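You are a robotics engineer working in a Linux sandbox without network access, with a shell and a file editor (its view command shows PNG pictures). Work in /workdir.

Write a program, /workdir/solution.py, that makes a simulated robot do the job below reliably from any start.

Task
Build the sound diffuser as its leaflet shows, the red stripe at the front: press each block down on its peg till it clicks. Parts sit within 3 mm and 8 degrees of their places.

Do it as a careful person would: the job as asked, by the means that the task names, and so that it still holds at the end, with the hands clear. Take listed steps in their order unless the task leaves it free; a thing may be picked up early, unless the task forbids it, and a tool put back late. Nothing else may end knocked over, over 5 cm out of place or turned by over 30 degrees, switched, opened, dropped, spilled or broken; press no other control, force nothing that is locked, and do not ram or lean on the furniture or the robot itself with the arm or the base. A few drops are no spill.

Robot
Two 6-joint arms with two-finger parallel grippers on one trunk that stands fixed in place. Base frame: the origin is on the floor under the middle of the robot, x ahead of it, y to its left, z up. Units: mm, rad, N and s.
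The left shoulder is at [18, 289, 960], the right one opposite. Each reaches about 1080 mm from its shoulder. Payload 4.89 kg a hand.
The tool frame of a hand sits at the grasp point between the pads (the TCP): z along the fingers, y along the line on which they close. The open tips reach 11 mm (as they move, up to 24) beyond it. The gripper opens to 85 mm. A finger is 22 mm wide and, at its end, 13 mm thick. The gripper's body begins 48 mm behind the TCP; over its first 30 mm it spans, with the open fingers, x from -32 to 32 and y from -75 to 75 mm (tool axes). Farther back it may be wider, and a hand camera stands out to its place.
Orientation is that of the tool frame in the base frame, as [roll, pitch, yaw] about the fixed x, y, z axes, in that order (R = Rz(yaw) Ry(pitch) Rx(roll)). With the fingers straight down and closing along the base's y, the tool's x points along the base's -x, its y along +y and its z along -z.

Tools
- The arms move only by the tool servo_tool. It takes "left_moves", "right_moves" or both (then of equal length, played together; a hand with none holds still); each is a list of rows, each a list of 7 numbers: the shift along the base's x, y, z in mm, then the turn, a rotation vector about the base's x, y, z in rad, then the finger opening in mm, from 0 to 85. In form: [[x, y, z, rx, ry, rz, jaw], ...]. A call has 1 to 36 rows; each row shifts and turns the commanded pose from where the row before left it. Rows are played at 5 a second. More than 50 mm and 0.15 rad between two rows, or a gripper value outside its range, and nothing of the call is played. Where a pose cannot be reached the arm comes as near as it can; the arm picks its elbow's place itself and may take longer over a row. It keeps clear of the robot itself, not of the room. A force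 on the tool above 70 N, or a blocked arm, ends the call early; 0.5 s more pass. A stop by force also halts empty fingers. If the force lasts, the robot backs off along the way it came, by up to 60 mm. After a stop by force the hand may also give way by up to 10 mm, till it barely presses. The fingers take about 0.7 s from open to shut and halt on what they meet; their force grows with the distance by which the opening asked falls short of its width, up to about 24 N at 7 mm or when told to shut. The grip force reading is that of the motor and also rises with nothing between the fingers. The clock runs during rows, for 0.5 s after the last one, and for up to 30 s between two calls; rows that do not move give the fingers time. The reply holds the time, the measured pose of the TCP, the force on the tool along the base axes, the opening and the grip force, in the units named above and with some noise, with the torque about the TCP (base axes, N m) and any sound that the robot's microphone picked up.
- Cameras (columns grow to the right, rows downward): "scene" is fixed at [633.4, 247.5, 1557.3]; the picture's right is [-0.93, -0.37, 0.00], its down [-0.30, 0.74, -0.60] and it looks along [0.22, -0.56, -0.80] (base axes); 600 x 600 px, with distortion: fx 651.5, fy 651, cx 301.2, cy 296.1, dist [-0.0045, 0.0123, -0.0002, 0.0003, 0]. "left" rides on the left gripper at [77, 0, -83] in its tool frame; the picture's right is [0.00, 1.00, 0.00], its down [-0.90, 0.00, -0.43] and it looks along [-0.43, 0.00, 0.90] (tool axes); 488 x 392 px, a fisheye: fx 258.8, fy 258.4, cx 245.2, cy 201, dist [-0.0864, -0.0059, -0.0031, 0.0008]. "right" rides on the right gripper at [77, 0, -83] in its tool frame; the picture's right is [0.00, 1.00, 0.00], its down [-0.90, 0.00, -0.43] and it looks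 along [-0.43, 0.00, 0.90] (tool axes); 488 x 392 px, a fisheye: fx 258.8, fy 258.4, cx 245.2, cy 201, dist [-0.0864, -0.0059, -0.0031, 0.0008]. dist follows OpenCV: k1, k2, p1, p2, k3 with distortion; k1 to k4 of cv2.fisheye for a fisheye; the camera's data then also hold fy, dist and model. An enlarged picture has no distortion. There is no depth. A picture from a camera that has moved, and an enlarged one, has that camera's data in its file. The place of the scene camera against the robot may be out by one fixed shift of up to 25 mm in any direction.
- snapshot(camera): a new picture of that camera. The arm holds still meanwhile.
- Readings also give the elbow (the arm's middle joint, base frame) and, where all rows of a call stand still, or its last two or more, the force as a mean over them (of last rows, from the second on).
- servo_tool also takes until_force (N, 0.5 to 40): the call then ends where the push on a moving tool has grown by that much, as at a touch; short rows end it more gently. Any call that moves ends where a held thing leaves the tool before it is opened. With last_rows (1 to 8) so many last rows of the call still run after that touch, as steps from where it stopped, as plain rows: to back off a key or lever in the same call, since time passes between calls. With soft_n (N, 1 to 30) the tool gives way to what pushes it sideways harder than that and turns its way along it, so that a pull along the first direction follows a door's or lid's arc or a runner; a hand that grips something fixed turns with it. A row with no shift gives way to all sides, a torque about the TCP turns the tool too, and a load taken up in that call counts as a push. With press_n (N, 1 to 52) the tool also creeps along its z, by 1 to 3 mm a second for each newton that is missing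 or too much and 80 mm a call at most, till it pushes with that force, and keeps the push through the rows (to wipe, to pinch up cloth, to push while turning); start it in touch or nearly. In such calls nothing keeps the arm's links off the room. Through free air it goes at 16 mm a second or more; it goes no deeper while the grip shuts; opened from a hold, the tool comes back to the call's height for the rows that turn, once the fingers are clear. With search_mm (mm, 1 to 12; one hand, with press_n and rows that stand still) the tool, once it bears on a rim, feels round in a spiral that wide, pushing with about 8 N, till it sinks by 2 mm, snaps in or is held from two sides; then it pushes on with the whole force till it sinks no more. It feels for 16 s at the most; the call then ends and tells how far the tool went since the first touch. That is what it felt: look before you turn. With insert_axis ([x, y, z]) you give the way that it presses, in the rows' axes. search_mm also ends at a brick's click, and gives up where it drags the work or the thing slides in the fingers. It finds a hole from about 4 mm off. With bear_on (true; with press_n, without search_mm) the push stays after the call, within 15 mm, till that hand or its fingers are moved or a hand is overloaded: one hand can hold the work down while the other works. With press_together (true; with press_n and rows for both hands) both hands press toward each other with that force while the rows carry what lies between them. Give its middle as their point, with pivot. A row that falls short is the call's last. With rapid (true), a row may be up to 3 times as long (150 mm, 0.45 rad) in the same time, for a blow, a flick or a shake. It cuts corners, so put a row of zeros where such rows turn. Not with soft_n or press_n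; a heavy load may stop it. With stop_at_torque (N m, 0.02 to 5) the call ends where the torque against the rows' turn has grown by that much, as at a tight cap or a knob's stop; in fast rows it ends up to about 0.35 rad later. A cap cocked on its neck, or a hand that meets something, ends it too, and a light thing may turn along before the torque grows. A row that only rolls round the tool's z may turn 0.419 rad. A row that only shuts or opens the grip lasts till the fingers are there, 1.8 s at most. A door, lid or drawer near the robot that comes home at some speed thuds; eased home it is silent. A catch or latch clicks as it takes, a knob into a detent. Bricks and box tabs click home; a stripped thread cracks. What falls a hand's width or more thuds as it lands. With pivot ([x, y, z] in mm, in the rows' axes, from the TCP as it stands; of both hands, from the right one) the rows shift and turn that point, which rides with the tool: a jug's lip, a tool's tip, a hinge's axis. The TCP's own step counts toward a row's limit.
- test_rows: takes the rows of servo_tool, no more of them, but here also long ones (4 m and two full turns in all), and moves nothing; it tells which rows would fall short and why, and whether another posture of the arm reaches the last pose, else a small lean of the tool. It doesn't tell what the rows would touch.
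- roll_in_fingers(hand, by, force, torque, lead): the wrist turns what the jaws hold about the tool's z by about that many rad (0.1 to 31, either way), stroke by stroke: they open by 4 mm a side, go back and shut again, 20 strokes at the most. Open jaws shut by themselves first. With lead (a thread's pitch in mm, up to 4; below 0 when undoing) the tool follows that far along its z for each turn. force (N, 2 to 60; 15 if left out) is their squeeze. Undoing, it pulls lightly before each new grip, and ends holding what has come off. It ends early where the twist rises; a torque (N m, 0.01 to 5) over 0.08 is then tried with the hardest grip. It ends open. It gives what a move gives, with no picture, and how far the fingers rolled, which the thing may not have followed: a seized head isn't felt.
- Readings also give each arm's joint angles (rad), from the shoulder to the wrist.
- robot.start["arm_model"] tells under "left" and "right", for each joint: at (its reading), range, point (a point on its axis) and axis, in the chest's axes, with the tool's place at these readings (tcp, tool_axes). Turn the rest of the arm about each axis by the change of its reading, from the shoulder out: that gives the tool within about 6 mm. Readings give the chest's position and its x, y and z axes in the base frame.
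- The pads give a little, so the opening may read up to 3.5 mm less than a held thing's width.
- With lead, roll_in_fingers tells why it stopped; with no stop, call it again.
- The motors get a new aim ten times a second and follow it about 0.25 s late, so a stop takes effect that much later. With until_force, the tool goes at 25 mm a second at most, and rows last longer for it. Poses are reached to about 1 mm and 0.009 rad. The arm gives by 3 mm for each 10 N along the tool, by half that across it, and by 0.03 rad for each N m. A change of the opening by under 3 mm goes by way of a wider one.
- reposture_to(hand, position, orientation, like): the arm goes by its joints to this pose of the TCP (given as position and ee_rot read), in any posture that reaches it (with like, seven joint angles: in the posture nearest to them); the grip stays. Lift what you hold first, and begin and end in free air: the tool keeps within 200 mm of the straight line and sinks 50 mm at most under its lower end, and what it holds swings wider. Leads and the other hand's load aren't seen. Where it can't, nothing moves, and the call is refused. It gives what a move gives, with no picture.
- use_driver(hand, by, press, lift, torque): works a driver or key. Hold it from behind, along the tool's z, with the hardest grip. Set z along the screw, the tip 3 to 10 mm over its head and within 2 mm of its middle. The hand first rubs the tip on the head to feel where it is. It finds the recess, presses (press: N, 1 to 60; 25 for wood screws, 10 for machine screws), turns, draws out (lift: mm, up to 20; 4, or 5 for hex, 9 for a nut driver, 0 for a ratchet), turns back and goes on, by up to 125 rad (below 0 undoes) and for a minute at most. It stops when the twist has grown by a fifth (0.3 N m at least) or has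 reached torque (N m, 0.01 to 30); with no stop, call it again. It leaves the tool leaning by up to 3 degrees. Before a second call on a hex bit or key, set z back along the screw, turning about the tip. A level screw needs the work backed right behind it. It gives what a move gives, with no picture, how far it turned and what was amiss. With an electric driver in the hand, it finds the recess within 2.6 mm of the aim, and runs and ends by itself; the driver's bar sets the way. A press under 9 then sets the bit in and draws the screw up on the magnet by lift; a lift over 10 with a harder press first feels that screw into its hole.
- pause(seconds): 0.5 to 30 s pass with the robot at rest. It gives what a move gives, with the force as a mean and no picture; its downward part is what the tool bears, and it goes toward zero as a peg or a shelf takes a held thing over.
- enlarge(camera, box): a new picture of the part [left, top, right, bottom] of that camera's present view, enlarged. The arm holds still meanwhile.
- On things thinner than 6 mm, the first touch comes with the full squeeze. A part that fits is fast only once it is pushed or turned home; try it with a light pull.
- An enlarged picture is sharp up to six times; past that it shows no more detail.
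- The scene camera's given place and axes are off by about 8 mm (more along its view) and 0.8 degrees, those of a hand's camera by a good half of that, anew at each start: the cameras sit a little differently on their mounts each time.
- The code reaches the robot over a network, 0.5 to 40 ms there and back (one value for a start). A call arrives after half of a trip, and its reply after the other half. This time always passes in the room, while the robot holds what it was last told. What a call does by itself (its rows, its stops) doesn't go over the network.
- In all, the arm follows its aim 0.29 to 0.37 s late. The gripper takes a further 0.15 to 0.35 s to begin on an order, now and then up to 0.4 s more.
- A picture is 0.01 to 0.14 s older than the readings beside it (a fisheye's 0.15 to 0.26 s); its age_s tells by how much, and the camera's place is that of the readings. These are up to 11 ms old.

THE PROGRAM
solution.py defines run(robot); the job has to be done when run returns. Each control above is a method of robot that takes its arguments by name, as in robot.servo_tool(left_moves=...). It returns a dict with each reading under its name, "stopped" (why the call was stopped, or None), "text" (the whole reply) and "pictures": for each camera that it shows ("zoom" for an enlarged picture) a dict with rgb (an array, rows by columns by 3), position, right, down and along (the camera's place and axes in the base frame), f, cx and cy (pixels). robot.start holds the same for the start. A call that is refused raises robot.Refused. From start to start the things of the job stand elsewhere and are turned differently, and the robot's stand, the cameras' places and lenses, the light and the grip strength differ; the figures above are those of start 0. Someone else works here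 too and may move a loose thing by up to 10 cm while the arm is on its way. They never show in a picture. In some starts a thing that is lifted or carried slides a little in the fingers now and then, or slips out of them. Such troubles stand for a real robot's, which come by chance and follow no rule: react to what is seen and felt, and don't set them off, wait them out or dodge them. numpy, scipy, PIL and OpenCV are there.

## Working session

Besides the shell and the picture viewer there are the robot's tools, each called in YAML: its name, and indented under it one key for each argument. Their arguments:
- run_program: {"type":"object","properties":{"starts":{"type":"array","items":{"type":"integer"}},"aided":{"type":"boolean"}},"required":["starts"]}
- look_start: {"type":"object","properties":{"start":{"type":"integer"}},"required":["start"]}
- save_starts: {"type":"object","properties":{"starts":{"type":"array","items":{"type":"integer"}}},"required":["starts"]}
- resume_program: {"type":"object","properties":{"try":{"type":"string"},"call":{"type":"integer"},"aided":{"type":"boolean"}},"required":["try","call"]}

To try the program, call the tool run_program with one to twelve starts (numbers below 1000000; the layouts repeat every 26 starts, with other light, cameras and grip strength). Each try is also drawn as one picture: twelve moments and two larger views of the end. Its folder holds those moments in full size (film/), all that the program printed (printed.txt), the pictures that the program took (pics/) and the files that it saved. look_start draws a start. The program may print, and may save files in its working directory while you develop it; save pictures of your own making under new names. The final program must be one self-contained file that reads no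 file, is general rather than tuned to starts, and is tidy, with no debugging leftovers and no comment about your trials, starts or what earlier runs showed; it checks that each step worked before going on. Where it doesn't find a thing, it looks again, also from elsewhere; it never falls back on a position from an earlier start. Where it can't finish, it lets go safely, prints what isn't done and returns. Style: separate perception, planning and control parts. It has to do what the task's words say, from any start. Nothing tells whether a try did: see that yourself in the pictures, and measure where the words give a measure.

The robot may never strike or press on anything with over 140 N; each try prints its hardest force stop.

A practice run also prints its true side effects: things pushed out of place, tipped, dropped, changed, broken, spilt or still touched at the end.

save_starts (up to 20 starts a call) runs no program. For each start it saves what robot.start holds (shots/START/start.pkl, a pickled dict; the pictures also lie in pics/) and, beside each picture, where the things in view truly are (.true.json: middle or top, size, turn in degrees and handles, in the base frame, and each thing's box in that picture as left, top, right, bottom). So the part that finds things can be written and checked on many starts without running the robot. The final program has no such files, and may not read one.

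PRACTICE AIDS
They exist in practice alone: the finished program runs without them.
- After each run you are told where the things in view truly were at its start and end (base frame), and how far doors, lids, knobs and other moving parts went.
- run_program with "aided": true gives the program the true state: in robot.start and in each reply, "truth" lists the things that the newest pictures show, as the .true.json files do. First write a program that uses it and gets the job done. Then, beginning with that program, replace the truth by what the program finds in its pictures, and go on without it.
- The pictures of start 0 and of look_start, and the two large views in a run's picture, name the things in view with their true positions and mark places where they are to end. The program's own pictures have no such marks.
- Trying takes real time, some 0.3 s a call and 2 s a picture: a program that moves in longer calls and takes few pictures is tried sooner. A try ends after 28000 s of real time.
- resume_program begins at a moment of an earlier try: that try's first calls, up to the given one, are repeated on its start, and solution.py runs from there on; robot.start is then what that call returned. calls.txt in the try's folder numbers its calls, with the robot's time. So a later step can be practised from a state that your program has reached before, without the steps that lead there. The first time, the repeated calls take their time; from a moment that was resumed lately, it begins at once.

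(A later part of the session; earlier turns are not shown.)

```bash
cd /workdir && ls && wc -l src/*.py && cat src/10_head.py src/20_things.py src/30_robot.py
```

```text
exp
pics
runs
shots
solution.py
src
start0
tools
view
   15 src/10_head.py
  330 src/20_things.py
  107 src/30_robot.py
  113 src/40_view.py
  129 src/42_fit.py
  265 src/44_find.py
  193 src/50_plan.py
  100 src/60_arm.py
  232 src/70_build.py
   74 src/90_rec.py
 1558 total
"""Builds the sound diffuser that the leaflet shows, with the right arm and its hand camera.

The file has five parts: the things of the job, the robot's geometry, perception, planning
and control.  Lengths are in mm, angles in rad and forces in N, all in the base frame.
"""
import itertools
from dataclasses import dataclass, field, replace
from functools import lru_cache

import cv2
import numpy as np
from scipy.ndimage import uniform_filter
from scipy.optimize import least_squares
from scipy.spatial.transform import Rotation

# ======================================================================================
# The things of the job
# ======================================================================================

BLOCK_WIDTH = 40.0
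BLOCK_HEIGHT = {"cream": 30.0, "orange": 55.0, "teal": 80.0, "brown": 105.0}  # leaflet's order
BLOCK_BEVEL = 1.2
WOODEN = ("cream", "table", "shadow", "white")  # the paints that cream shows, by the light on it

PLATE, PLATE_BEVEL = np.array([194.0, 164.0, 18.0]), 1.2
ROWS, COLUMNS, PITCH = 3, 4, 41.0
PEG_SETBACK, PEG_WIDTH, PEG_HEIGHT, PEG_BEVEL = 6.0, 12.0, 13.0, 2.0
STRIPE_LENGTH, STRIPE_WIDTH, STRIPE_Y = 185.0, 15.0, -72.0
PEGS = list(itertools.product(range(ROWS), range(COLUMNS)))  # row 0 is next to the stripe

SHEET, SHEET_TILT = np.array([420.0, 297.0, 2.0]), 1.085
PANEL_MIDDLE, PANEL_SCALE = np.array([127.0, 69.0, 0.0]), 0.629  # "from above", on the sheet
FEEDER, LABEL_OVERHANG = np.array([118.0, 120.0, 75.0]), 26.0

UP = np.array([0.0, 0.0, 1.0])


def unit(vector):
    return vector / np.linalg.norm(vector, axis=-1, keepdims=True)


def wrap(angle, period=2 * np.pi):
    return (angle + period / 2) % period - period / 2


def turn(vector):
    return Rotation.from_rotvec(vector).as_matrix()


def turn_z(angle):
    c, s = np.cos(angle), np.sin(angle)
    return np.array([[c, -s, 0.0], [s, c, 0.0], [0.0, 0.0, 1.0]])


def turn_vector(matrix):
    return Rotation.from_matrix(matrix).as_rotvec()


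@dataclass(frozen=True, eq=False)
class Pose:
    """A frame: its origin p and its axes, the columns of R."""
    p: np.ndarray
    R: np.ndarray

    def __matmul__(self, other):
        return Pose(self.p + self.R @ other.p, self.R @ other.R)

    def inverse(self):
        return Pose(-self.R.T @ self.p, self.R.T)

    def apply(self, points):
        return points @ self.R.T + self.p

    def local(self, points):
        return (points - self.p) @ self.R

    def shifted(self, shift):
        return Pose(self.p + shift, self.R)

    def raised(self, height):
        return self.shifted(UP * height)

    def nudged(self, step):
        """Shifted by step[:3] and turned by step[3:], both in its own axes."""
        return self @ Pose(np.asarray(step[:3], float), turn(step[3:]))

    @property
    def yaw(self):
        return np.arctan2(self.R[1, 0], self.R[0, 0])


def flat_pose(x, y, z, yaw):
    return Pose(np.array([x, y, z], float), turn_z(yaw))


CORNERS = np.array(list(itertools.product((-1.0, 1.0), repeat=3)))


@dataclass(eq=False)
class Box:
    """A cuboid: the pose of its middle and half its size."""
    pose: Pose
    half: np.ndarray

    @classmethod
    def spanning(cls, x, y, z):
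        limits = np.sort(np.array([x, y, z], float))
        return cls(Pose(limits.mean(1), np.eye(3)), np.ptp(limits, axis=1) / 2)

    def carried_by(self, frame):
        return Box(frame @ self.pose, self.half)

    def corners(self, margin=0.0):
        return self.pose.apply(CORNERS * (self.half + margin))

    @property
    def top(self):
        return self.pose.p[2] + np.abs(self.pose.R[2]) @ self.half

    @property
    def bottom(self):
        return 2 * self.pose.p[2] - self.top

    def distance(self, points):
        """Signed distance of points from the surface."""
        excess = np.abs(self.pose.local(points)) - self.half
        return np.linalg.norm(np.maximum(excess, 0), axis=-1) + np.minimum(excess.max(-1), 0)

    def hides(self, eye, points, margin=0.0):
        """Whether the cuboid stands between the eye and each point."""
        start = self.pose.local(eye)
        way = self.pose.local(points) - start
        way[np.abs(way) < 1e-9] = 1e-9
        a, b = (-self.half - margin - start) / way, (self.half + margin - start) / way
        enter, leave = np.minimum(a, b).max(-1), np.maximum(a, b).min(-1)
        return (enter < leave) & (enter < 1) & (leave > 0)

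    def skin(self, spacing):
        """Points all over the surface."""
        ticks = [np.linspace(-h, h, int(np.ceil(2 * h / spacing)) + 1) for h in self.half]
        grid = np.stack(np.meshgrid(*ticks), -1).reshape(-1, 3)
        return self.pose.apply(grid[(np.abs(grid) > self.half - 1e-6).any(1)])

    def posed(self, pose):
        return replace(self, pose=pose)

    def solids(self):
        return [self]

    def outline(self, eye, spacing=5.0, level_bevel=0.0):
        """Points on the edges that show from the eye, their directions and their haziness in mm."""
        eye, axes = self.pose.local(eye), np.eye(3)
        rows = [np.zeros((0, 7))]
        for axis, first, second in itertools.product(range(3), (-1, 1), (-1, 1)):
            a, b = first * axes[axis - 1], second * axes[axis - 2]
            corner, bevel = (a + b) * self.half, level_bevel * (axis < 2)
            over_a, over_b = (eye - corner) @ a, (eye - corner) @ b
            if max(over_a, over_b) <= 0:
                continue
            if min(over_a, over_b) > 0:
                corner, haze = corner - bevel * (a + b) / 2, bevel
            else:
                corner, haze = corner - bevel * (a if (over_a > over_b) == (over_a + over_b > 0) else b), 0.0
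            length = self.half[axis] - 2.5
            ticks = np.linspace(-length, length, int(2 * length / spacing) + 1)
            rows.append(np.array([*corner, *axes[axis], haze]) + ticks[:, None] * np.eye(7)[axis])
        rows = np.vstack(rows)
        return self.pose.apply(rows[:, :3]), rows[:, 3:6] @ self.pose.R.T, rows[:, 6]

    def faces(self, ticks=(-0.65, 0.0, 0.65)):
        """Points on the faces, away from the edges."""
        face = np.array(list(itertools.product(ticks, ticks, (-1.0, 1.0))))
        return self.pose.apply(np.vstack([np.roll(face, axis, 1) for axis in range(3)]) * self.half)


def paints_of(colour):
    return WOODEN if colour == "cream" else (colour,)


@dataclass(eq=False)
class Block(Box):
    """A diffuser block.  Its own z runs from the socket to the top."""
    colour: str = ""

    @classmethod
    def at(cls, colour, pose=Pose(np.zeros(3), np.eye(3))):
        return cls(pose, np.array([BLOCK_WIDTH, BLOCK_WIDTH, BLOCK_HEIGHT[colour]]) / 2, colour)

    def resting(self, place, yaw, tilt):
        """The block standing (tilt 0) or lying (a quarter turn) on a place."""
        axes = turn_z(yaw) @ turn([0.0, tilt, 0.0])
        return self.posed(Pose(place + UP * (np.abs(axes[2]) @ self.half), axes))

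    def flipped(self):
        return self.posed(self.pose.nudged([0, 0, 0, 0, np.pi, 0]))

    def outline(self, eye):
        return super().outline(eye, 3.0, BLOCK_BEVEL)

    def patches(self):
        """Points on the surface, with the paints that they may show."""
        return [(paints_of(self.colour), self.faces())]

    def quarter_turns(self):
        """The four poses about its own z in which it looks the same."""
        return [self.pose @ flat_pose(0, 0, 0, k * np.pi / 2) for k in range(4)]

    @property
    def upright(self):
        return self.pose.R[2, 2] > 0.99


@dataclass(eq=False)
class Board:
    """The peg board.  Its frame lies in the plate's top, with y pointing away from the stripe."""
    pose: Pose
    built: dict = field(default_factory=dict)

    @property
    def table(self):
        return self.pose.p[2] - PLATE[2]

    @staticmethod
    def peg_place(peg):
        row, column = peg
        return np.array([(column - (COLUMNS - 1) / 2) * PITCH,
                         (row - (ROWS - 1) / 2) * PITCH + PEG_SETBACK, 0.0])

    def seat(self, peg, colour):
        """A block of this colour as it sits on this peg."""
        middle = self.peg_place(peg) + UP * BLOCK_HEIGHT[colour] / 2
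        return Block.at(colour, self.pose @ Pose(middle, np.eye(3)))

    def blocks(self):
        return [self.seat(peg, colour) for peg, colour in self.built.items()]

    def plate(self):
        return Box(self.pose.raised(-PLATE[2] / 2), PLATE / 2)

    def free_pegs(self):
        half = np.array([PEG_WIDTH, PEG_WIDTH, PEG_HEIGHT]) / 2
        return [Box(self.pose @ Pose(self.peg_place(peg) + UP * half[2], np.eye(3)), half)
                for peg in PEGS if peg not in self.built]

    def stripe(self):
        return Box(self.pose @ flat_pose(0, STRIPE_Y, 0, 0), np.array([STRIPE_LENGTH, STRIPE_WIDTH, 0]) / 2)

    def posed(self, pose):
        return replace(self, pose=pose)

    def solids(self):
        return [self.plate(), *self.blocks()]

    def outline(self, eye):
        parts = [self.plate().outline(eye, 6.0, PLATE_BEVEL), self.stripe().outline(eye, 6.0)]
        parts += [block.outline(eye) for block in self.blocks()]
        parts += [peg.outline(eye, 6.0, PEG_BEVEL) for peg in self.free_pegs()]
        return map(np.concatenate, zip(*parts))

    def patches(self):
        stripe = [(x, STRIPE_Y, 0) for x in np.linspace(-85, 85, 40) if abs(x) > 35]
        plate = [self.peg_place(peg) + (side * 17, 17, 0) for peg in PEGS for side in (-1, 1)]
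        patches = [(("red",), self.pose.apply(np.array(stripe))), (("grey",), self.pose.apply(np.array(plate)))]
        return patches + [patch for block in self.blocks() for patch in block.patches()]


@dataclass(eq=False)
class Leaflet:
    """The leaning leaflet.  Its frame lies on the table, at the sheet's lower edge under the panel."""
    pose: Pose

    def on_sheet(self, place):
        leaning = self.pose @ Pose(np.zeros(3), turn([SHEET_TILT, 0.0, 0.0]))
        return leaning @ Pose(place - [PANEL_MIDDLE[0], 0, 0], np.eye(3))

    def drawn(self, places):
        """Where places on the board are drawn in the panel."""
        return self.on_sheet(PANEL_MIDDLE).apply(np.asarray(places) * PANEL_SCALE)

    def posed(self, pose):
        return Leaflet(pose)

    def solids(self):
        return [Box(self.on_sheet(SHEET * [0, 0.5, -0.5]), SHEET / 2)]

    def outline(self, eye):
        frames = [(np.zeros(3), PLATE[:2]), (np.array([0, STRIPE_Y, 0]), (STRIPE_LENGTH, STRIPE_WIDTH))]
        frames += [(Board.peg_place(peg), (BLOCK_WIDTH, BLOCK_WIDTH)) for peg in PEGS]
        parts = [Box(self.on_sheet(PANEL_MIDDLE + place * PANEL_SCALE), np.append(size, 0) * PANEL_SCALE / 2)
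                 .outline(eye) for place, size in frames]
        return map(np.concatenate, zip(*parts))

    def patches(self):
        ticks = np.linspace(-70, 70, 12)
        paper = [(side * (PLATE[0] / 2 + 9), y, 0) for y in ticks for side in (-1, 1)]
        return [(("red",), self.drawn([(x, STRIPE_Y, 0) for x in ticks])),
                (("white", "cream", "table"), self.drawn(paper))]


class Feeder(Box):
    """The label feeder that stands beside the blocks.  Its label sticks out towards the robot."""

    def patches(self):
        return [(("grey", "white"), self.faces())]

    def with_label(self):
        away = flat_pose(*self.pose.p, wrap(self.pose.yaw, np.pi / 2))
        extra = np.array([LABEL_OVERHANG / 2, 0.0, 0.0])
        return Box(away @ Pose(-extra, np.eye(3)), self.half + extra + 2)


@dataclass
class Scene:
    """All that is known of the table."""
    board: Board
    loose: list = field(default_factory=list)
    fixtures: list = field(default_factory=list)
    pattern: dict = field(default_factory=dict)
    tabletop: np.ndarray = None  # the outline of an area that is sure to be table

    def without(self, block):
        return replace(self, loose=[other for other in self.loose if other is not block])

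    def solids(self):
        return self.loose + self.board.solids() + self.fixtures

    def obstacles(self):
        """What the hand must keep clear of.  A finger may just brush a peg's chamfer."""
        pegs = [Box(peg.pose, peg.half - [3.2, 3.2, 0.0]) for peg in self.board.free_pegs()]
        return self.solids() + pegs

    def blocks(self):
        return self.loose + self.board.blocks()

    def lacks(self, colour):
        """How many blocks of a colour are not accounted for."""
        return len(PEGS) // len(BLOCK_HEIGHT) - sum(block.colour == colour for block in self.blocks())

    def open_pegs(self, colour):
        return [peg for peg in PEGS if self.pattern[peg] == colour and peg not in self.board.built]

    def next_colour(self):
        return next((colour for colour in BLOCK_HEIGHT if self.open_pegs(colour)), None)


# ======================================================================================
# The robot's geometry
# ======================================================================================

FINGERS_DOWN = np.diag([-1.0, 1.0, -1.0])
WIDE_OPEN = 85.0
FINGER_WIDTH, FINGER_THICKNESS = 22.0, 13.5
CAMERA_PLACE = np.array([77.0, 0.0, -84.0])


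def hand_axes(heading, lean=0.0):
    """Tool axes with the camera looking towards heading and the fingers leaning that way."""
    return turn_z(heading) @ turn([0.0, -lean, 0.0]) @ FINGERS_DOWN


def heading_of(axes):
    return np.arctan2(-axes[0, 1], axes[1, 1])


def tip_reach(opening):
    """How far the finger tips stand beyond the TCP."""
    return np.sqrt(57.15 ** 2 - (opening / 2 - 5.7) ** 2) - 33.2


def finger_boxes(opening):
    gap, tip, width = opening / 2, tip_reach(opening), FINGER_WIDTH / 2
    boxes = []
    for side in (-1, 1):
        boxes.append(Box.spanning((-width, width), (side * gap, side * (gap + FINGER_THICKNESS)),
                                  (tip - 39, tip)))
        boxes.append(Box.spanning((-14, 14), (side * gap, side * (gap + 19)), (tip - 58, tip - 37)))
        boxes.append(Box.spanning((-14, 14), (side * gap, side * (gap + 31)), (tip - 58, tip - 43)))
    return boxes


BODY_BOXES = [Box.spanning((-14, 14), (57, 75), (-95, -34)),
              Box.spanning((-14, 14), (-75, -57), (-95, -34)),
              Box.spanning((-20, 20), (-58, 58), (-100, -46))]
WRIST_BOXES = [Box.spanning((-38, 38), (-38, 38), (-200, -100)),
               Box.spanning((-70, -36), (-34, 34), (-170, -98)),
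               Box.spanning((38, 99), (-14, 14), (-128, -82))]


class Kinematics:
    """What the arm can reach in its elbow-up posture, from the robot's own arm model."""
    BEND_RESERVE, ROLL_RESERVE, LINK_RADIUS = 10.0, 0.12, 62.0

    def __init__(self, model, chest):
        point, axis = np.array(model["point"]), np.array(model["axis"])
        tcp, along = np.array(model["tcp"]), np.array(model["tool_axes"])[2]
        normal = axis[1]

        def span(a, b):
            return np.linalg.norm(np.cross(a - b, normal))

        self.base = point[0] + chest
        self.tool = (tcp - point[5]) @ along
        wrist = tcp - self.tool * along
        self.offset = (wrist - point[0]) @ normal
        self.link = span(wrist, point[4])
        self.length = span(point[3], point[1]) + span(point[4], point[3])
        self.roll_range = model["range"][6][1]

    def bearing(self, point):
        return np.arctan2(point[1] - self.base[1], point[0] - self.base[0])

    def polar(self, bearing, radius, height):
        return np.append(self.base[:2] + radius * np.array([np.cos(bearing), np.sin(bearing)]), height)

    def drawn_in(self, pose, radius):
        """The pose, brought in towards the shoulder if it lies farther out than radius."""
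        radius = min(radius, np.linalg.norm((pose.p - self.base)[:2]))
        return Pose(self.polar(self.bearing(pose.p), radius, pose.p[2]), pose.R)

    def posture(self, pose):
        """The arm's stretch, its last joint's angle and three points along the wrist."""
        along = pose.R[:, 2]
        wrist = pose.p - self.tool * along
        radius = max(np.linalg.norm((wrist - self.base)[:2]), 2 * abs(self.offset))
        normal = turn_z(self.bearing(wrist) - np.arcsin(self.offset / radius))[:, 1]
        outward = unit(np.cross(along, normal))
        knee = wrist - self.link * outward
        forearm_end = knee - self.offset * normal
        roll = np.arctan2(outward @ pose.R[:, 1], -outward @ pose.R[:, 0])
        return np.linalg.norm(forearm_end - self.base), roll, np.array([wrist, knee, forearm_end])

    def reaches(self, pose, spare=0.0):
        stretch, roll, _ = self.posture(pose)
        return (stretch < self.length - self.BEND_RESERVE - spare
                and abs(roll) < self.roll_range - self.ROLL_RESERVE)

    def line(self, start, end, step=40.0, step_angle=0.13):
        """Poses from start to end; the wrist turns the way that its last joint allows."""
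        def unwrapped(pose):
            rough = self.bearing(pose.p) - self.posture(pose)[1]
            return rough + wrap(heading_of(pose.R) - rough)

        first, last = unwrapped(start), unwrapped(end)
        lean = turn_z(-first) @ start.R
        change = turn_vector(turn_z(-last) @ end.R @ lean.T)
        angle = np.hypot(last - first, np.linalg.norm(change))
        count = int(np.ceil(max(np.linalg.norm(end.p - start.p) / step, angle / step_angle, 1)))
        return [Pose(start.p + t * (end.p - start.p),
                     turn_z(first + t * (last - first)) @ turn(t * change) @ lean)
                for t in np.arange(1, count + 1) / count]
```

```bash
cd /workdir && cat src/40_view.py src/42_fit.py
```

```text
# ======================================================================================
# Perception
# ======================================================================================

# A paint is a surface's redness, blueness and brightness, on log scales, against the table's.
PAINTS = {"table": (0.0, 0.0, 0.0), "shadow": (0.02, -0.02, -0.6), "cream": (-0.01, -0.1, 0.3),
          "orange": (0.35, -0.38, -0.45), "teal": (-0.48, 0.17, -0.3), "brown": (0.16, -0.02, -0.9),
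          "grey": (-0.05, 0.21, -0.5), "red": (1.0, 0.1, -0.75), "white": (-0.05, 0.2, 0.6)}
PAINT_SPREAD = np.array([0.06, 0.13, 0.55])


class Lens:
    """Maps points in a camera's frame to pixels, for a fisheye or an undistorted picture."""
    WIDEST = 1.05

    def __init__(self, picture):
        self.fisheye = picture["dist"] if picture.get("model") == "fisheye" else None
        self.focal = np.array([picture["f"], picture.get("fy", picture["f"])])
        self.size = np.array(picture["rgb"].shape[1::-1])
        # A fisheye's centre is counted from the first pixel's corner, not from its middle.
        self.centre = np.array([picture["cx"], picture["cy"]]) - (0.0 if self.fisheye is None else 0.5)

    def project(self, points):
        side, depth = points[..., :2], points[..., 2:]
        if self.fisheye is None:
            return side / np.maximum(depth, 1.0) * self.focal + self.centre
        radius = np.hypot(side[..., :1], side[..., 1:]) + 1e-9
        angle = np.minimum(np.arctan2(radius, depth), 1.5)
        bent = angle * np.polyval([*self.fisheye[::-1], 1.0], angle ** 2)
        return side * (bent / radius) * self.focal + self.centre

    def rays(self, pixels):
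        side = (pixels - self.centre) / self.focal
        if self.fisheye is not None:
            bent = np.linalg.norm(side, axis=-1, keepdims=True) + 1e-9
            angles = np.linspace(0, 1.4, 500)
            angle = np.interp(bent, angles * np.polyval([*self.fisheye[::-1], 1.0], angles ** 2), angles)
            side = side * np.tan(angle) / bent
        return unit(np.concatenate([side, np.ones_like(side[..., :1])], -1))

    def field(self):
        """A mask of the pixels that show the room."""
        pixels = np.indices(self.size[::-1])[::-1].transpose(1, 2, 0)
        inside = ((pixels > 2) & (pixels < self.size - 3)).all(-1)
        return (inside & (self.rays(pixels)[..., 2] > np.cos(self.WIDEST))).astype(np.uint8)


@dataclass
class Camera:
    """What is known of the hand camera: its pose on the tool and how the table looks in it."""
    mount: Pose
    table_paint: np.ndarray = field(default_factory=lambda: np.zeros(3))


def lookup(image, pixels):
    """Bilinear samples of an image at any array of pixel places."""
    flat = pixels.reshape(-1, 2).astype(np.float32)
    padded = np.pad(flat, ((0, 512 - len(flat) % 512), (0, 0))).reshape(-1, 512, 2)
    found = cv2.remap(image, padded, None, cv2.INTER_LINEAR, borderMode=cv2.BORDER_REPLICATE)
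    return found.reshape(-1, *image.shape[2:])[:len(flat)].reshape(pixels.shape[:-1] + image.shape[2:])


def likeness(paints, *names):
    """How likely it is that measured paints are one of the named ones."""
    known = np.array(list(PAINTS.values()))
    gaps = (((paints[..., None, :] - known) / PAINT_SPREAD) ** 2).sum(-1)
    odds = np.exp(gaps.min(-1, keepdims=True) - gaps)
    return odds[..., [name in names for name in PAINTS]].sum(-1) / odds.sum(-1)


class View:
    """A picture of the hand camera, with the tool's pose and the hand's parts to be masked out."""

    def __init__(self, picture, camera, tool, hand):
        self.lens, self.camera, self.tool = Lens(picture), camera, tool
        self.rgb = cv2.GaussianBlur(picture["rgb"].astype(np.float32), (0, 0), 0.7)
        red, green, blue = np.log(self.rgb + 8).transpose(2, 0, 1)
        self.paint = np.dstack([red - green + (blue - green) / 3, blue - green, green])
        self.maps = {}
        self.clear = self.lens.field() * (1 - self.cover([box.carried_by(tool) for box in hand]))

    @property
    def eye(self):
        return self.tool @ self.camera.mount

    def project(self, points):
        return self.lens.project(self.eye.local(points))

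    def cover(self, boxes, margin=2.5):
        """A mask of the pixels that the cuboids take up."""
        mask = np.zeros(self.rgb.shape[:2], np.uint8)
        for box in boxes:
            pixels = np.clip(self.project(Box(box.pose, box.half + margin).skin(15)), -5000, 5000)
            cv2.fillConvexPoly(mask, cv2.convexHull(pixels.astype(np.int32)), 1)
        return mask

    def sees(self, points, screens=()):
        """Which points are in the picture and hidden neither by the hand nor by the screens."""
        seen, eye = lookup(self.clear, self.project(points)) > 0, self.eye.p
        for box in screens:
            seen[seen] = ~box.hides(eye, points[seen], -0.8)
        return seen

    def paints(self, points):
        return lookup(self.paint, self.project(points)) - self.camera.table_paint

    def likeness(self, *names):
        """The picture as a map of the likeness to the named paints."""
        if names not in self.maps:
            self.maps[names] = likeness(self.paint - self.camera.table_paint, *names).astype(np.float32)
        return self.maps[names]


CLEAR_EDGE = 0.15


class Trace:
    """The edges of a thing that one view should show, and what the picture holds across them."""

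    def __init__(self, view, thing, screens):
        points, directions, haze = thing.outline(view.eye.p)
        seen = view.sees(points, [*thing.solids(), *screens])
        self.view, self.points, self.haze = view, points[seen], haze[seen]
        self.pixels = view.project(self.points)
        along = view.project(self.points + directions[seen]) - self.pixels
        self.normals = unit(along[:, ::-1] * [1, -1] + 1e-9)
        slope = np.stack([((view.project(self.points + axis) - self.pixels) * self.normals).sum(1)
                          for axis in np.eye(3)], -1)
        self.scale = np.linalg.norm(slope, axis=1)
        self.across = unit(slope)

    def motion(self, frame):
        """How far each edge point moves across the line of sight for a step of the frame."""
        lever = np.cross(self.points - frame.p, self.across)
        return np.hstack([self.across @ frame.R, lever @ frame.R])

    def contrast(self, offsets, width=0.0):
        """The change of colour across each edge point, at these offsets from it."""
        middle = self.pixels[:, None] + (self.scale[:, None] * self.normals)[:, None] * offsets[:, None]
        half = (np.maximum(1.0, self.scale * width / 2)[:, None] * self.normals)[:, None]
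        near, far = lookup(self.view.rgb, middle - half), lookup(self.view.rgb, middle + half)
        level = lookup(self.view.rgb, self.pixels).mean(-1)[:, None] + 30
        change = far - near
        change += 1.5 * (change - change.mean(-1, keepdims=True))
        return np.linalg.norm(change, axis=-1) / level

    def misses(self, window):
        """The offset of the best edge near each point, and how much it is to be trusted."""
        offsets = np.linspace(-window, window, 41)
        contrast = self.contrast(offsets)
        peaks = np.zeros_like(contrast, bool)
        peaks[:, 1:-1] = (contrast[:, 1:-1] >= contrast[:, :-2]) & (contrast[:, 1:-1] > contrast[:, 2:])
        merit = peaks * contrast * (1 - 0.5 * (offsets / window) ** 2)
        return offsets[merit.argmax(1)], np.clip(merit.max(1) / CLEAR_EDGE, 0, 1) ** 2


def grid_of(*ranges):
    """All combinations of steps, from a (reach, spacing) pair or 0 for each of six freedoms."""
    ticks = [np.linspace(-r[0], r[0], 2 * round(r[0] / r[1]) + 1) if r else [0.0] for r in ranges]
    return np.stack(np.meshgrid(*ticks), -1).reshape(-1, 6)


def stepped(thing, axes, step):
    """The thing, shifted by step[:3] and turned about its origin by step[3:], both in these axes."""
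    return thing.posed(Pose(thing.pose.p + axes @ step[:3], turn(axes @ step[3:]) @ thing.pose.R))


def search(thing, views, screens, steps, grain, axes=np.eye(3)):
    """The thing, moved by the step that lays its edges best on those in the views."""
    total = np.zeros(len(steps))
    for view in views:
        trace = Trace(view, thing, screens)
        if len(trace.points):
            index = np.rint(trace.motion(Pose(thing.pose.p, axes)) @ steps.T * (2 / grain)).astype(int)
            reach = np.abs(index).max()
            contrast = trace.contrast(np.arange(-reach, reach + 1) * grain / 2, grain)
            total += np.take_along_axis(contrast / (contrast + 2 * CLEAR_EDGE), index + reach, 1).sum(0)
    return stepped(thing, axes, steps[total.argmax()]) if total.any() else thing


def refine(thing, views, screens, spread, mount_spread=np.zeros(6), windows=(2.5, 1.8, 1.5, 1.5), axes=np.eye(3)):
    """Fits the thing's pose, and the camera's mount if that is left free, to the edges.

    The spreads say how far each of the six freedoms is expected to be off.
    """
    spread, camera = np.concatenate([spread, mount_spread]), views[0].camera
    moved = np.zeros(12)
    for window in windows:
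        rows, misses, trusts, noises = [], [], [], []
        for view in views:
            trace = Trace(view, thing, screens)
            miss, trust = trace.misses(window)
            rows.append(np.hstack([trace.motion(Pose(thing.pose.p, axes)), -trace.motion(view.eye)]) * spread)
            misses.append(miss)
            trusts.append(trust)
            noises.append(np.hypot(0.35 / trace.scale, 0.1 * window) + trace.haze)
        rows, misses, trusts, noises = map(np.concatenate, (rows, misses, trusts, noises))
        step = np.zeros(12)
        for _ in range(6):
            weights = trusts / (noises ** 2 + (misses - rows @ step) ** 2) / 6
            weighted = rows.T * weights
            step = np.linalg.solve(weighted @ rows + np.eye(12), weighted @ misses - moved)
        moved += step
        thing = stepped(thing, axes, step[:6] * spread[:6])
        camera.mount = camera.mount.nudged(step[6:] * spread[6:])
    return thing


def paint_share(thing, views, screens):
    """The share of the thing's visible surface that shows its paint."""
    screens, likes = [*thing.solids(), *screens], [np.zeros(0)]
    for names, points in thing.patches():
        likes += [likeness(view.paints(points[view.sees(points, screens)]), *names) for view in views]
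    likes = np.concatenate(likes)
    return likes.sum() / max(len(likes), 1)


@dataclass
class Match:
    """How well views bear out a thing: the shares of edges and paint found, and the edge points in sight."""
    edges: float
    paint: float
    sight: int

    @property
    def merit(self):
        return self.edges * self.paint

    @property
    def sure(self):
        return self.edges > 0.66 and self.paint > 0.55 and self.sight > 40

    @classmethod
    def of(cls, thing, views, screens):
        hits = []
        for view in views:
            trace = Trace(view, thing, screens)
            miss, trust = trace.misses(2.5)
            hits += list(np.sqrt(trust) * (np.abs(miss) < 0.5 + 0.7 / trace.scale + trace.haze / 2))
        return cls(sum(hits) / max(len(hits), 1), paint_share(thing, views, screens), len(hits))
```

```bash
cd /workdir && cat src/44_find.py
```

```text
CELL = 3.0
WORK_AREA = np.stack(np.meshgrid(np.arange(480, 1200, CELL), np.arange(-750, 300, CELL), indexing="ij"), -1)
ON_TABLE = np.array([4.0, 4.0, 0.0, 0.0, 0.0, 0.08])
ANYHOW = np.array([4.0, 4.0, 4.0, 0.15, 0.15, 0.15])
BETWEEN_PADS = np.array([3.0, 1.0, 3.0, 0.01, 0.03, 0.01])


def at_height(places, height):
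    return np.concatenate([places, np.full_like(places[..., :1], height)], -1)


def paint_map(views, height, names):
    """For each cell of a level plane, the share of the views that show one of the paints there."""
    points = at_height(WORK_AREA, height)
    seen = np.array([view.sees(points) for view in views])
    shown = np.array([lookup(view.likeness(*names), view.project(points)) for view in views])
    return (shown * seen).sum(0) / np.maximum(seen.sum(0), 1)


def cream_map(views, height):
    """Cream has the table's own tint, so it is mapped by its brightness."""
    points = at_height(WORK_AREA, height)
    seen = np.array([view.sees(points) for view in views])
    light = np.array([view.paints(points)[..., 2] for view in views]).clip(-0.4, 0.9)
    wooden = paint_map(views, height, WOODEN)
    return 2 * wooden * (light * seen).sum(0) / np.maximum(seen.sum(0), 1)


def rectangles(image, size, yaws, floor, most):
    """Places and turns at which a rectangle of this size stands out best from its rim in a map."""
    cells = int(np.hypot(*size) / 2 / CELL) + 4
    offsets = (np.indices((2 * cells + 1,) * 2).transpose(1, 2, 0) - cells) * CELL
    fits = []
    for yaw in yaws:
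        excess = (np.abs(offsets @ turn_z(yaw)[:2, :2]) - np.asarray(size) / 2).max(-1)
        inner, rim = excess < -1, (excess > 1) & (excess < 9)
        fits.append(cv2.filter2D(image.astype(np.float32), -1, inner / inner.sum() - rim / rim.sum()))
    best, turns, found = np.max(fits, 0), yaws[np.argmax(fits, 0)], []
    while best.max() > floor and len(found) < most:
        cell = np.unravel_index(best.argmax(), best.shape)
        found.append((WORK_AREA[cell], turns[cell]))
        best[np.linalg.norm(WORK_AREA - WORK_AREA[cell], axis=-1) < 30] = floor
    return found


def table_paint(views):
    """The table's paint, which fills most of the middle of the survey's pictures."""
    return np.median(np.vstack([view.paint[40:200:4, 120:370:4].reshape(-1, 3) for view in views]), 0)


def find_table(views):
    """The table's height, from the level on which the views agree about the red stripe."""
    def agreement(table):
        points = at_height(WORK_AREA[::2, ::2], table + PLATE[2])
        red = np.array([lookup(view.likeness("red"), view.project(points)) for view in views])
        return (red.sum(0) ** 2).sum() / (red ** 2).sum().clip(1)

    rough = max(np.arange(640.0, 850.0, 12.0), key=agreement)
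    return max(rough + np.arange(-8.0, 9.0, 2.0), key=agreement)


def track(thing, views, screens, reach=8.0, reach_angle=0.1):
    """Fits a thing that rests within reach of where it was, and tells how well it matches."""
    grain = max(reach / 7, 1.0)
    steps = grid_of((reach, grain), (reach, grain), 0, 0, 0, (reach_angle, reach_angle / 5))
    thing = refine(search(thing, views, screens, steps, grain), views, screens, ON_TABLE)
    return thing, Match.of(thing, views, screens)


def best_of(guesses, views, screens, reach=14.0, reach_angle=0.08):
    """The guess that the views bear out best, fitted, or None."""
    guesses.sort(key=lambda guess: -paint_share(guess, views, screens))
    tries = [track(guess, views, screens, reach, reach_angle) for guess in guesses[:2]]
    thing, match = max(tries, key=lambda fit: fit[1].merit, default=(None, None))
    return thing if thing and match.paint > 0.5 and match.edges > 0.4 else None


def red_bands(views, height, length, width):
    """Frames on the red bands of this size that lie at this height, each both ways round."""
    bands = rectangles(paint_map(views, height, ("red",)), (length, width), np.arange(0, np.pi, 0.04), 0.08, 6)
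    return [flat_pose(*place, height, yaw + side) for place, yaw in bands for side in (0, np.pi)]


def find_board(views, table, built, screens=()):
    bands = red_bands(views, table + PLATE[2], STRIPE_LENGTH, STRIPE_WIDTH)
    return best_of([Board(band @ flat_pose(0, -STRIPE_Y, 0, 0), built) for band in bands], views, screens)


def find_leaflet(views, table, screens):
    stripe = Leaflet(flat_pose(0, 0, 0, 0)).drawn([0, STRIPE_Y, 0])
    bands = red_bands(views, table + stripe[2], STRIPE_LENGTH * PANEL_SCALE, STRIPE_WIDTH * PANEL_SCALE)
    return best_of([Leaflet(band @ flat_pose(*-stripe, 0)) for band in bands], views, screens)


def find_feeder(views, table, screens):
    tops = rectangles(paint_map(views, table + FEEDER[2], ("grey", "white")), FEEDER[:2],
                      np.arange(9) * np.pi / 18, 0.15, 4)
    guesses = [Feeder(flat_pose(*place, table + FEEDER[2] / 2, yaw), FEEDER / 2) for place, yaw in tops]
    return best_of(guesses, views, screens, 24.0, 0.2)


def read_pattern(leaflet, views, screens):
    """The colour that the leaflet gives each peg, or None if the views leave any doubt."""
    shown = []
    for peg in PEGS:
        points = leaflet.drawn([Board.peg_place(peg) + (x, y, 0) for x in (-9, 0, 9) for y in (-9, 0, 9)])
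        samples = np.vstack([view.paints(points[view.sees(points, screens)]) for view in views])
        if len(samples) < 6:
            return None
        shown.append(np.median(samples, 0))
    colours = list(BLOCK_HEIGHT)
    shown, known = np.array(shown), np.array([PAINTS[colour] for colour in colours])
    gaps = ((shown - shown.mean(0))[:, None] - (known - known.mean(0))) / PAINT_SPREAD
    read = [colours[index] for index in np.linalg.norm(gaps, axis=-1).argmin(1)]
    even = all(read.count(colour) * len(colours) == len(PEGS) for colour in colours)
    return dict(zip(PEGS, read)) if even else None


def calibrate(board, views, survey, screens):
    """Fits the camera's mount and the board's pose together to close views and the survey's."""
    spread = np.array([8.0, 8.0, 8.0, 0.0, 0.0, 0.05, 5.0, 5.0, 5.0, 0.008, 0.008, 0.008])
    steps = grid_of((21, 3), (21, 3), (24, 6), 0, 0, (0.05, 0.025))
    sightings = []
    for view in views:
        alone = search(board, [view], screens, steps, 3.0)
        alone = refine(alone, [view], screens, np.array([4, 4, 6, 0.01, 0.01, 0.03]), windows=(5, 4, 3, 2))
        sightings.append(view.project(alone.plate().corners()))
    camera, mount = views[0].camera, views[0].camera.mount

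    def adopt(step):
        camera.mount = mount.nudged(step[6:] * spread[6:])
        return board.posed(board.pose.nudged(step[:6] * spread[:6]))

    def misses(step):
        corners = adopt(step).plate().corners()
        return np.concatenate([step] + [(view.project(corners) - seen).ravel() / 2
                                        for view, seen in zip(views, sightings)])

    rough = adopt(least_squares(misses, np.zeros(12), loss="soft_l1").x)
    return refine(rough, views + survey, screens, spread[:6], spread[6:], windows=(4, 3, 3, 2.2, 2.2, 1.8, 1.5, 1.5))


def find_resting(views, scene):
    """Every block that seems to stand or lie on the table, with its match."""
    found, table = [], scene.board.table
    for colour, tilt in itertools.product(filter(scene.lacks, BLOCK_HEIGHT), (0.0, np.pi / 2)):
        model = Block.at(colour).resting(UP * table, 0.0, tilt)
        size = 2 * np.abs(model.pose.R[:2]) @ model.half
        image = cream_map(views, model.top) if colour == "cream" else paint_map(views, model.top, (colour,))
        for place, yaw in rectangles(image, size, np.arange(18 if tilt else 9) * np.pi / 18, 0.12, 12):
            guess = model.resting(np.append(place, table), yaw, tilt)
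            if not overlap(guess, scene.solids(), 8.0) and paint_share(guess, views, scene.solids()) > 0.35:
                found.append(track(guess, views, scene.solids(), 8.0, 0.25))
    return found


def overlap(box, others, depth=3.0):
    return any((other.distance(box.skin(10)) < -depth).any() for other in others)


def add_resting_blocks(scene, views):
    """Adds to the scene the blocks on the table that the views bear out, none inside another."""
    chosen = []
    for block, match in sorted(find_resting(views, scene), key=lambda found: -found[1].merit):
        if match.edges > 0.5 and match.paint > 0.4 and not overlap(block, chosen + scene.solids()):
            chosen.append(block)
    solids = scene.solids()
    for block in chosen:
        block, match = track(block, views, [other for other in chosen if other is not block] + solids, 3.0, 0.05)
        log("   ", block.colour, block.pose.p, "%.0f" % block.pose.R[2, 2], match)
        if match.sure and scene.lacks(block.colour):
            scene.loose.append(block)


def socket_depth(block, views, screens):
    """How much darker the middle of the block's socket end shows than its rim; None if out of sight."""
    face = np.array(list(itertools.product(np.linspace(-15, 15, 11), np.linspace(-15, 15, 11), [-block.half[2]])))
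    inner, rim = np.abs(face[:, :2]).max(1) < 7, np.abs(face[:, :2]).max(1) > 10
    points, depths, weights = block.pose.apply(face), [], []
    for view in views:
        seen, light = view.sees(points, [block, *screens]), view.paints(points)[:, 2]
        facing = unit(view.eye.p - points.mean(0)) @ -block.pose.R[:, 2]
        if facing > 0.25 and seen[inner].all() and seen[rim].mean() > 0.6:
            depths.append(np.percentile(light[rim & seen], 20) - np.percentile(light[inner], 15))
            weights.append(facing * np.ptp(view.project(points), axis=0).prod())
    return np.average(depths, weights=weights) if depths else None


def stray_signs(view, colour, scene):
    """For each pixel, how much it speaks for or against a block that the scene does not have."""
    alike = [block for block in scene.blocks() if block.colour == colour]
    if colour == "cream":
        telling = view.cover(scene.solids(), -1.0) * (1 - view.cover(alike + scene.board.free_pegs()))
    else:
        telling = 1 - view.cover(alike + scene.fixtures)
    like = view.likeness(*paints_of(colour))
    signs = like * (0.15 + 0.85 * telling) - (1 - like) * (1 - 0.7 * view.cover(scene.blocks()))
    return (signs * view.clear).astype(np.float32)


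def stray_volume(points, views, colour, scene):
    """The views' signs of a stray block, added up at points in the room."""
    total = sum(lookup(stray_signs(view, colour, scene), view.project(points)) for view in views)
    for box in scene.solids():
        total[box.distance(points) < -1] = -len(views)
    return np.where(points[..., 2] < scene.board.table, -len(views), total)


def stray_places(views, colour, scene):
    """The likeliest places of a block that lies on or against something."""
    heights = scene.board.table + np.arange(3.0, 150.0, 2 * CELL)
    points = np.stack([at_height(WORK_AREA[::2, ::2], height) for height in heights], 2)
    total = stray_volume(points, views, colour, scene).clip(0)
    total = uniform_filter(total, 5) - uniform_filter(total, (15, 15, 5))
    places = []
    for _ in range(3):
        places.append(points[np.unravel_index(total.argmax(), total.shape)])
        total[np.linalg.norm(points - places[-1], axis=-1) < 70] = -np.inf
    return places


def fit_stray(place, views, colour, scene):
    """The best fit of a block in any attitude near a place, with its match."""
    ticks = np.arange(-96.0, 97.0, CELL)
    total = stray_volume(place + np.stack(np.meshgrid(ticks, ticks, ticks, indexing="ij"), -1), views, colour, scene)
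    model, random, fits = Block.at(colour), np.random.default_rng(0), []
    body = np.vstack([model.skin(10) * 0.92, model.skin(20) * 0.5])

    def filling(shifts, turns):
        cells = (body @ turns.as_matrix().transpose(0, 2, 1) + shifts[:, None] - ticks[0]) / CELL
        return total[tuple(np.rint(cells).astype(int).clip(0, len(ticks) - 1).T)].sum(0)

    for _ in range(10):
        shifts, turns = random.normal(0, 12, (300, 3)), Rotation.from_quat(random.normal(size=(300, 4)))
        for spread in np.geomspace(8.0, 1.0, 8):
            best = filling(shifts, turns).argmax()
            shifts = shifts[best] + random.normal(0, spread, (300, 3))
            turns = Rotation.from_rotvec(random.normal(0, spread / 30, (300, 3))) * turns[best]
        best = filling(shifts, turns).argmax()
        fits.append(settle(model.posed(Pose(place + shifts[best], turns[best].as_matrix())), views, scene.solids()))
    return max(fits, key=lambda fit: fit[1].merit)


def settle(block, views, screens):
    """Fits a block that may be off in all six freedoms, and tells how well it matches."""
    for window in (6.0, 4.0, 2.5):
        block = refine(block, views, screens, ANYHOW, windows=(window, window, 0.6 * window))
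    return block, Match.of(block, views, screens)


def track_held(block, view, screens):
    """Fits the block in the hand, which may have slid or turned between the pads."""
    screens = screens + [Box(view.tool @ box.pose, box.half + 2.3) for box in finger_boxes(BLOCK_WIDTH)]
    best = None
    for reach, swing in ((1, 0.0), (12, 0.0), (12, 0.3)):
        steps = grid_of((reach, 1), (1, 1), (reach, 1), 0, swing and (swing, 0.025), 0)
        fit = search(block, [view], screens, steps, 1.0, block.pose.R)
        for _ in range(2):
            fit = refine(fit, [view], screens, BETWEEN_PADS, windows=(2, 1.5, 1, 0.7), axes=block.pose.R)
        match = Match.of(fit, [view], screens)
        if best is None or match.edges > best[1].edges + 0.05:
            best = fit, match
    return best
```

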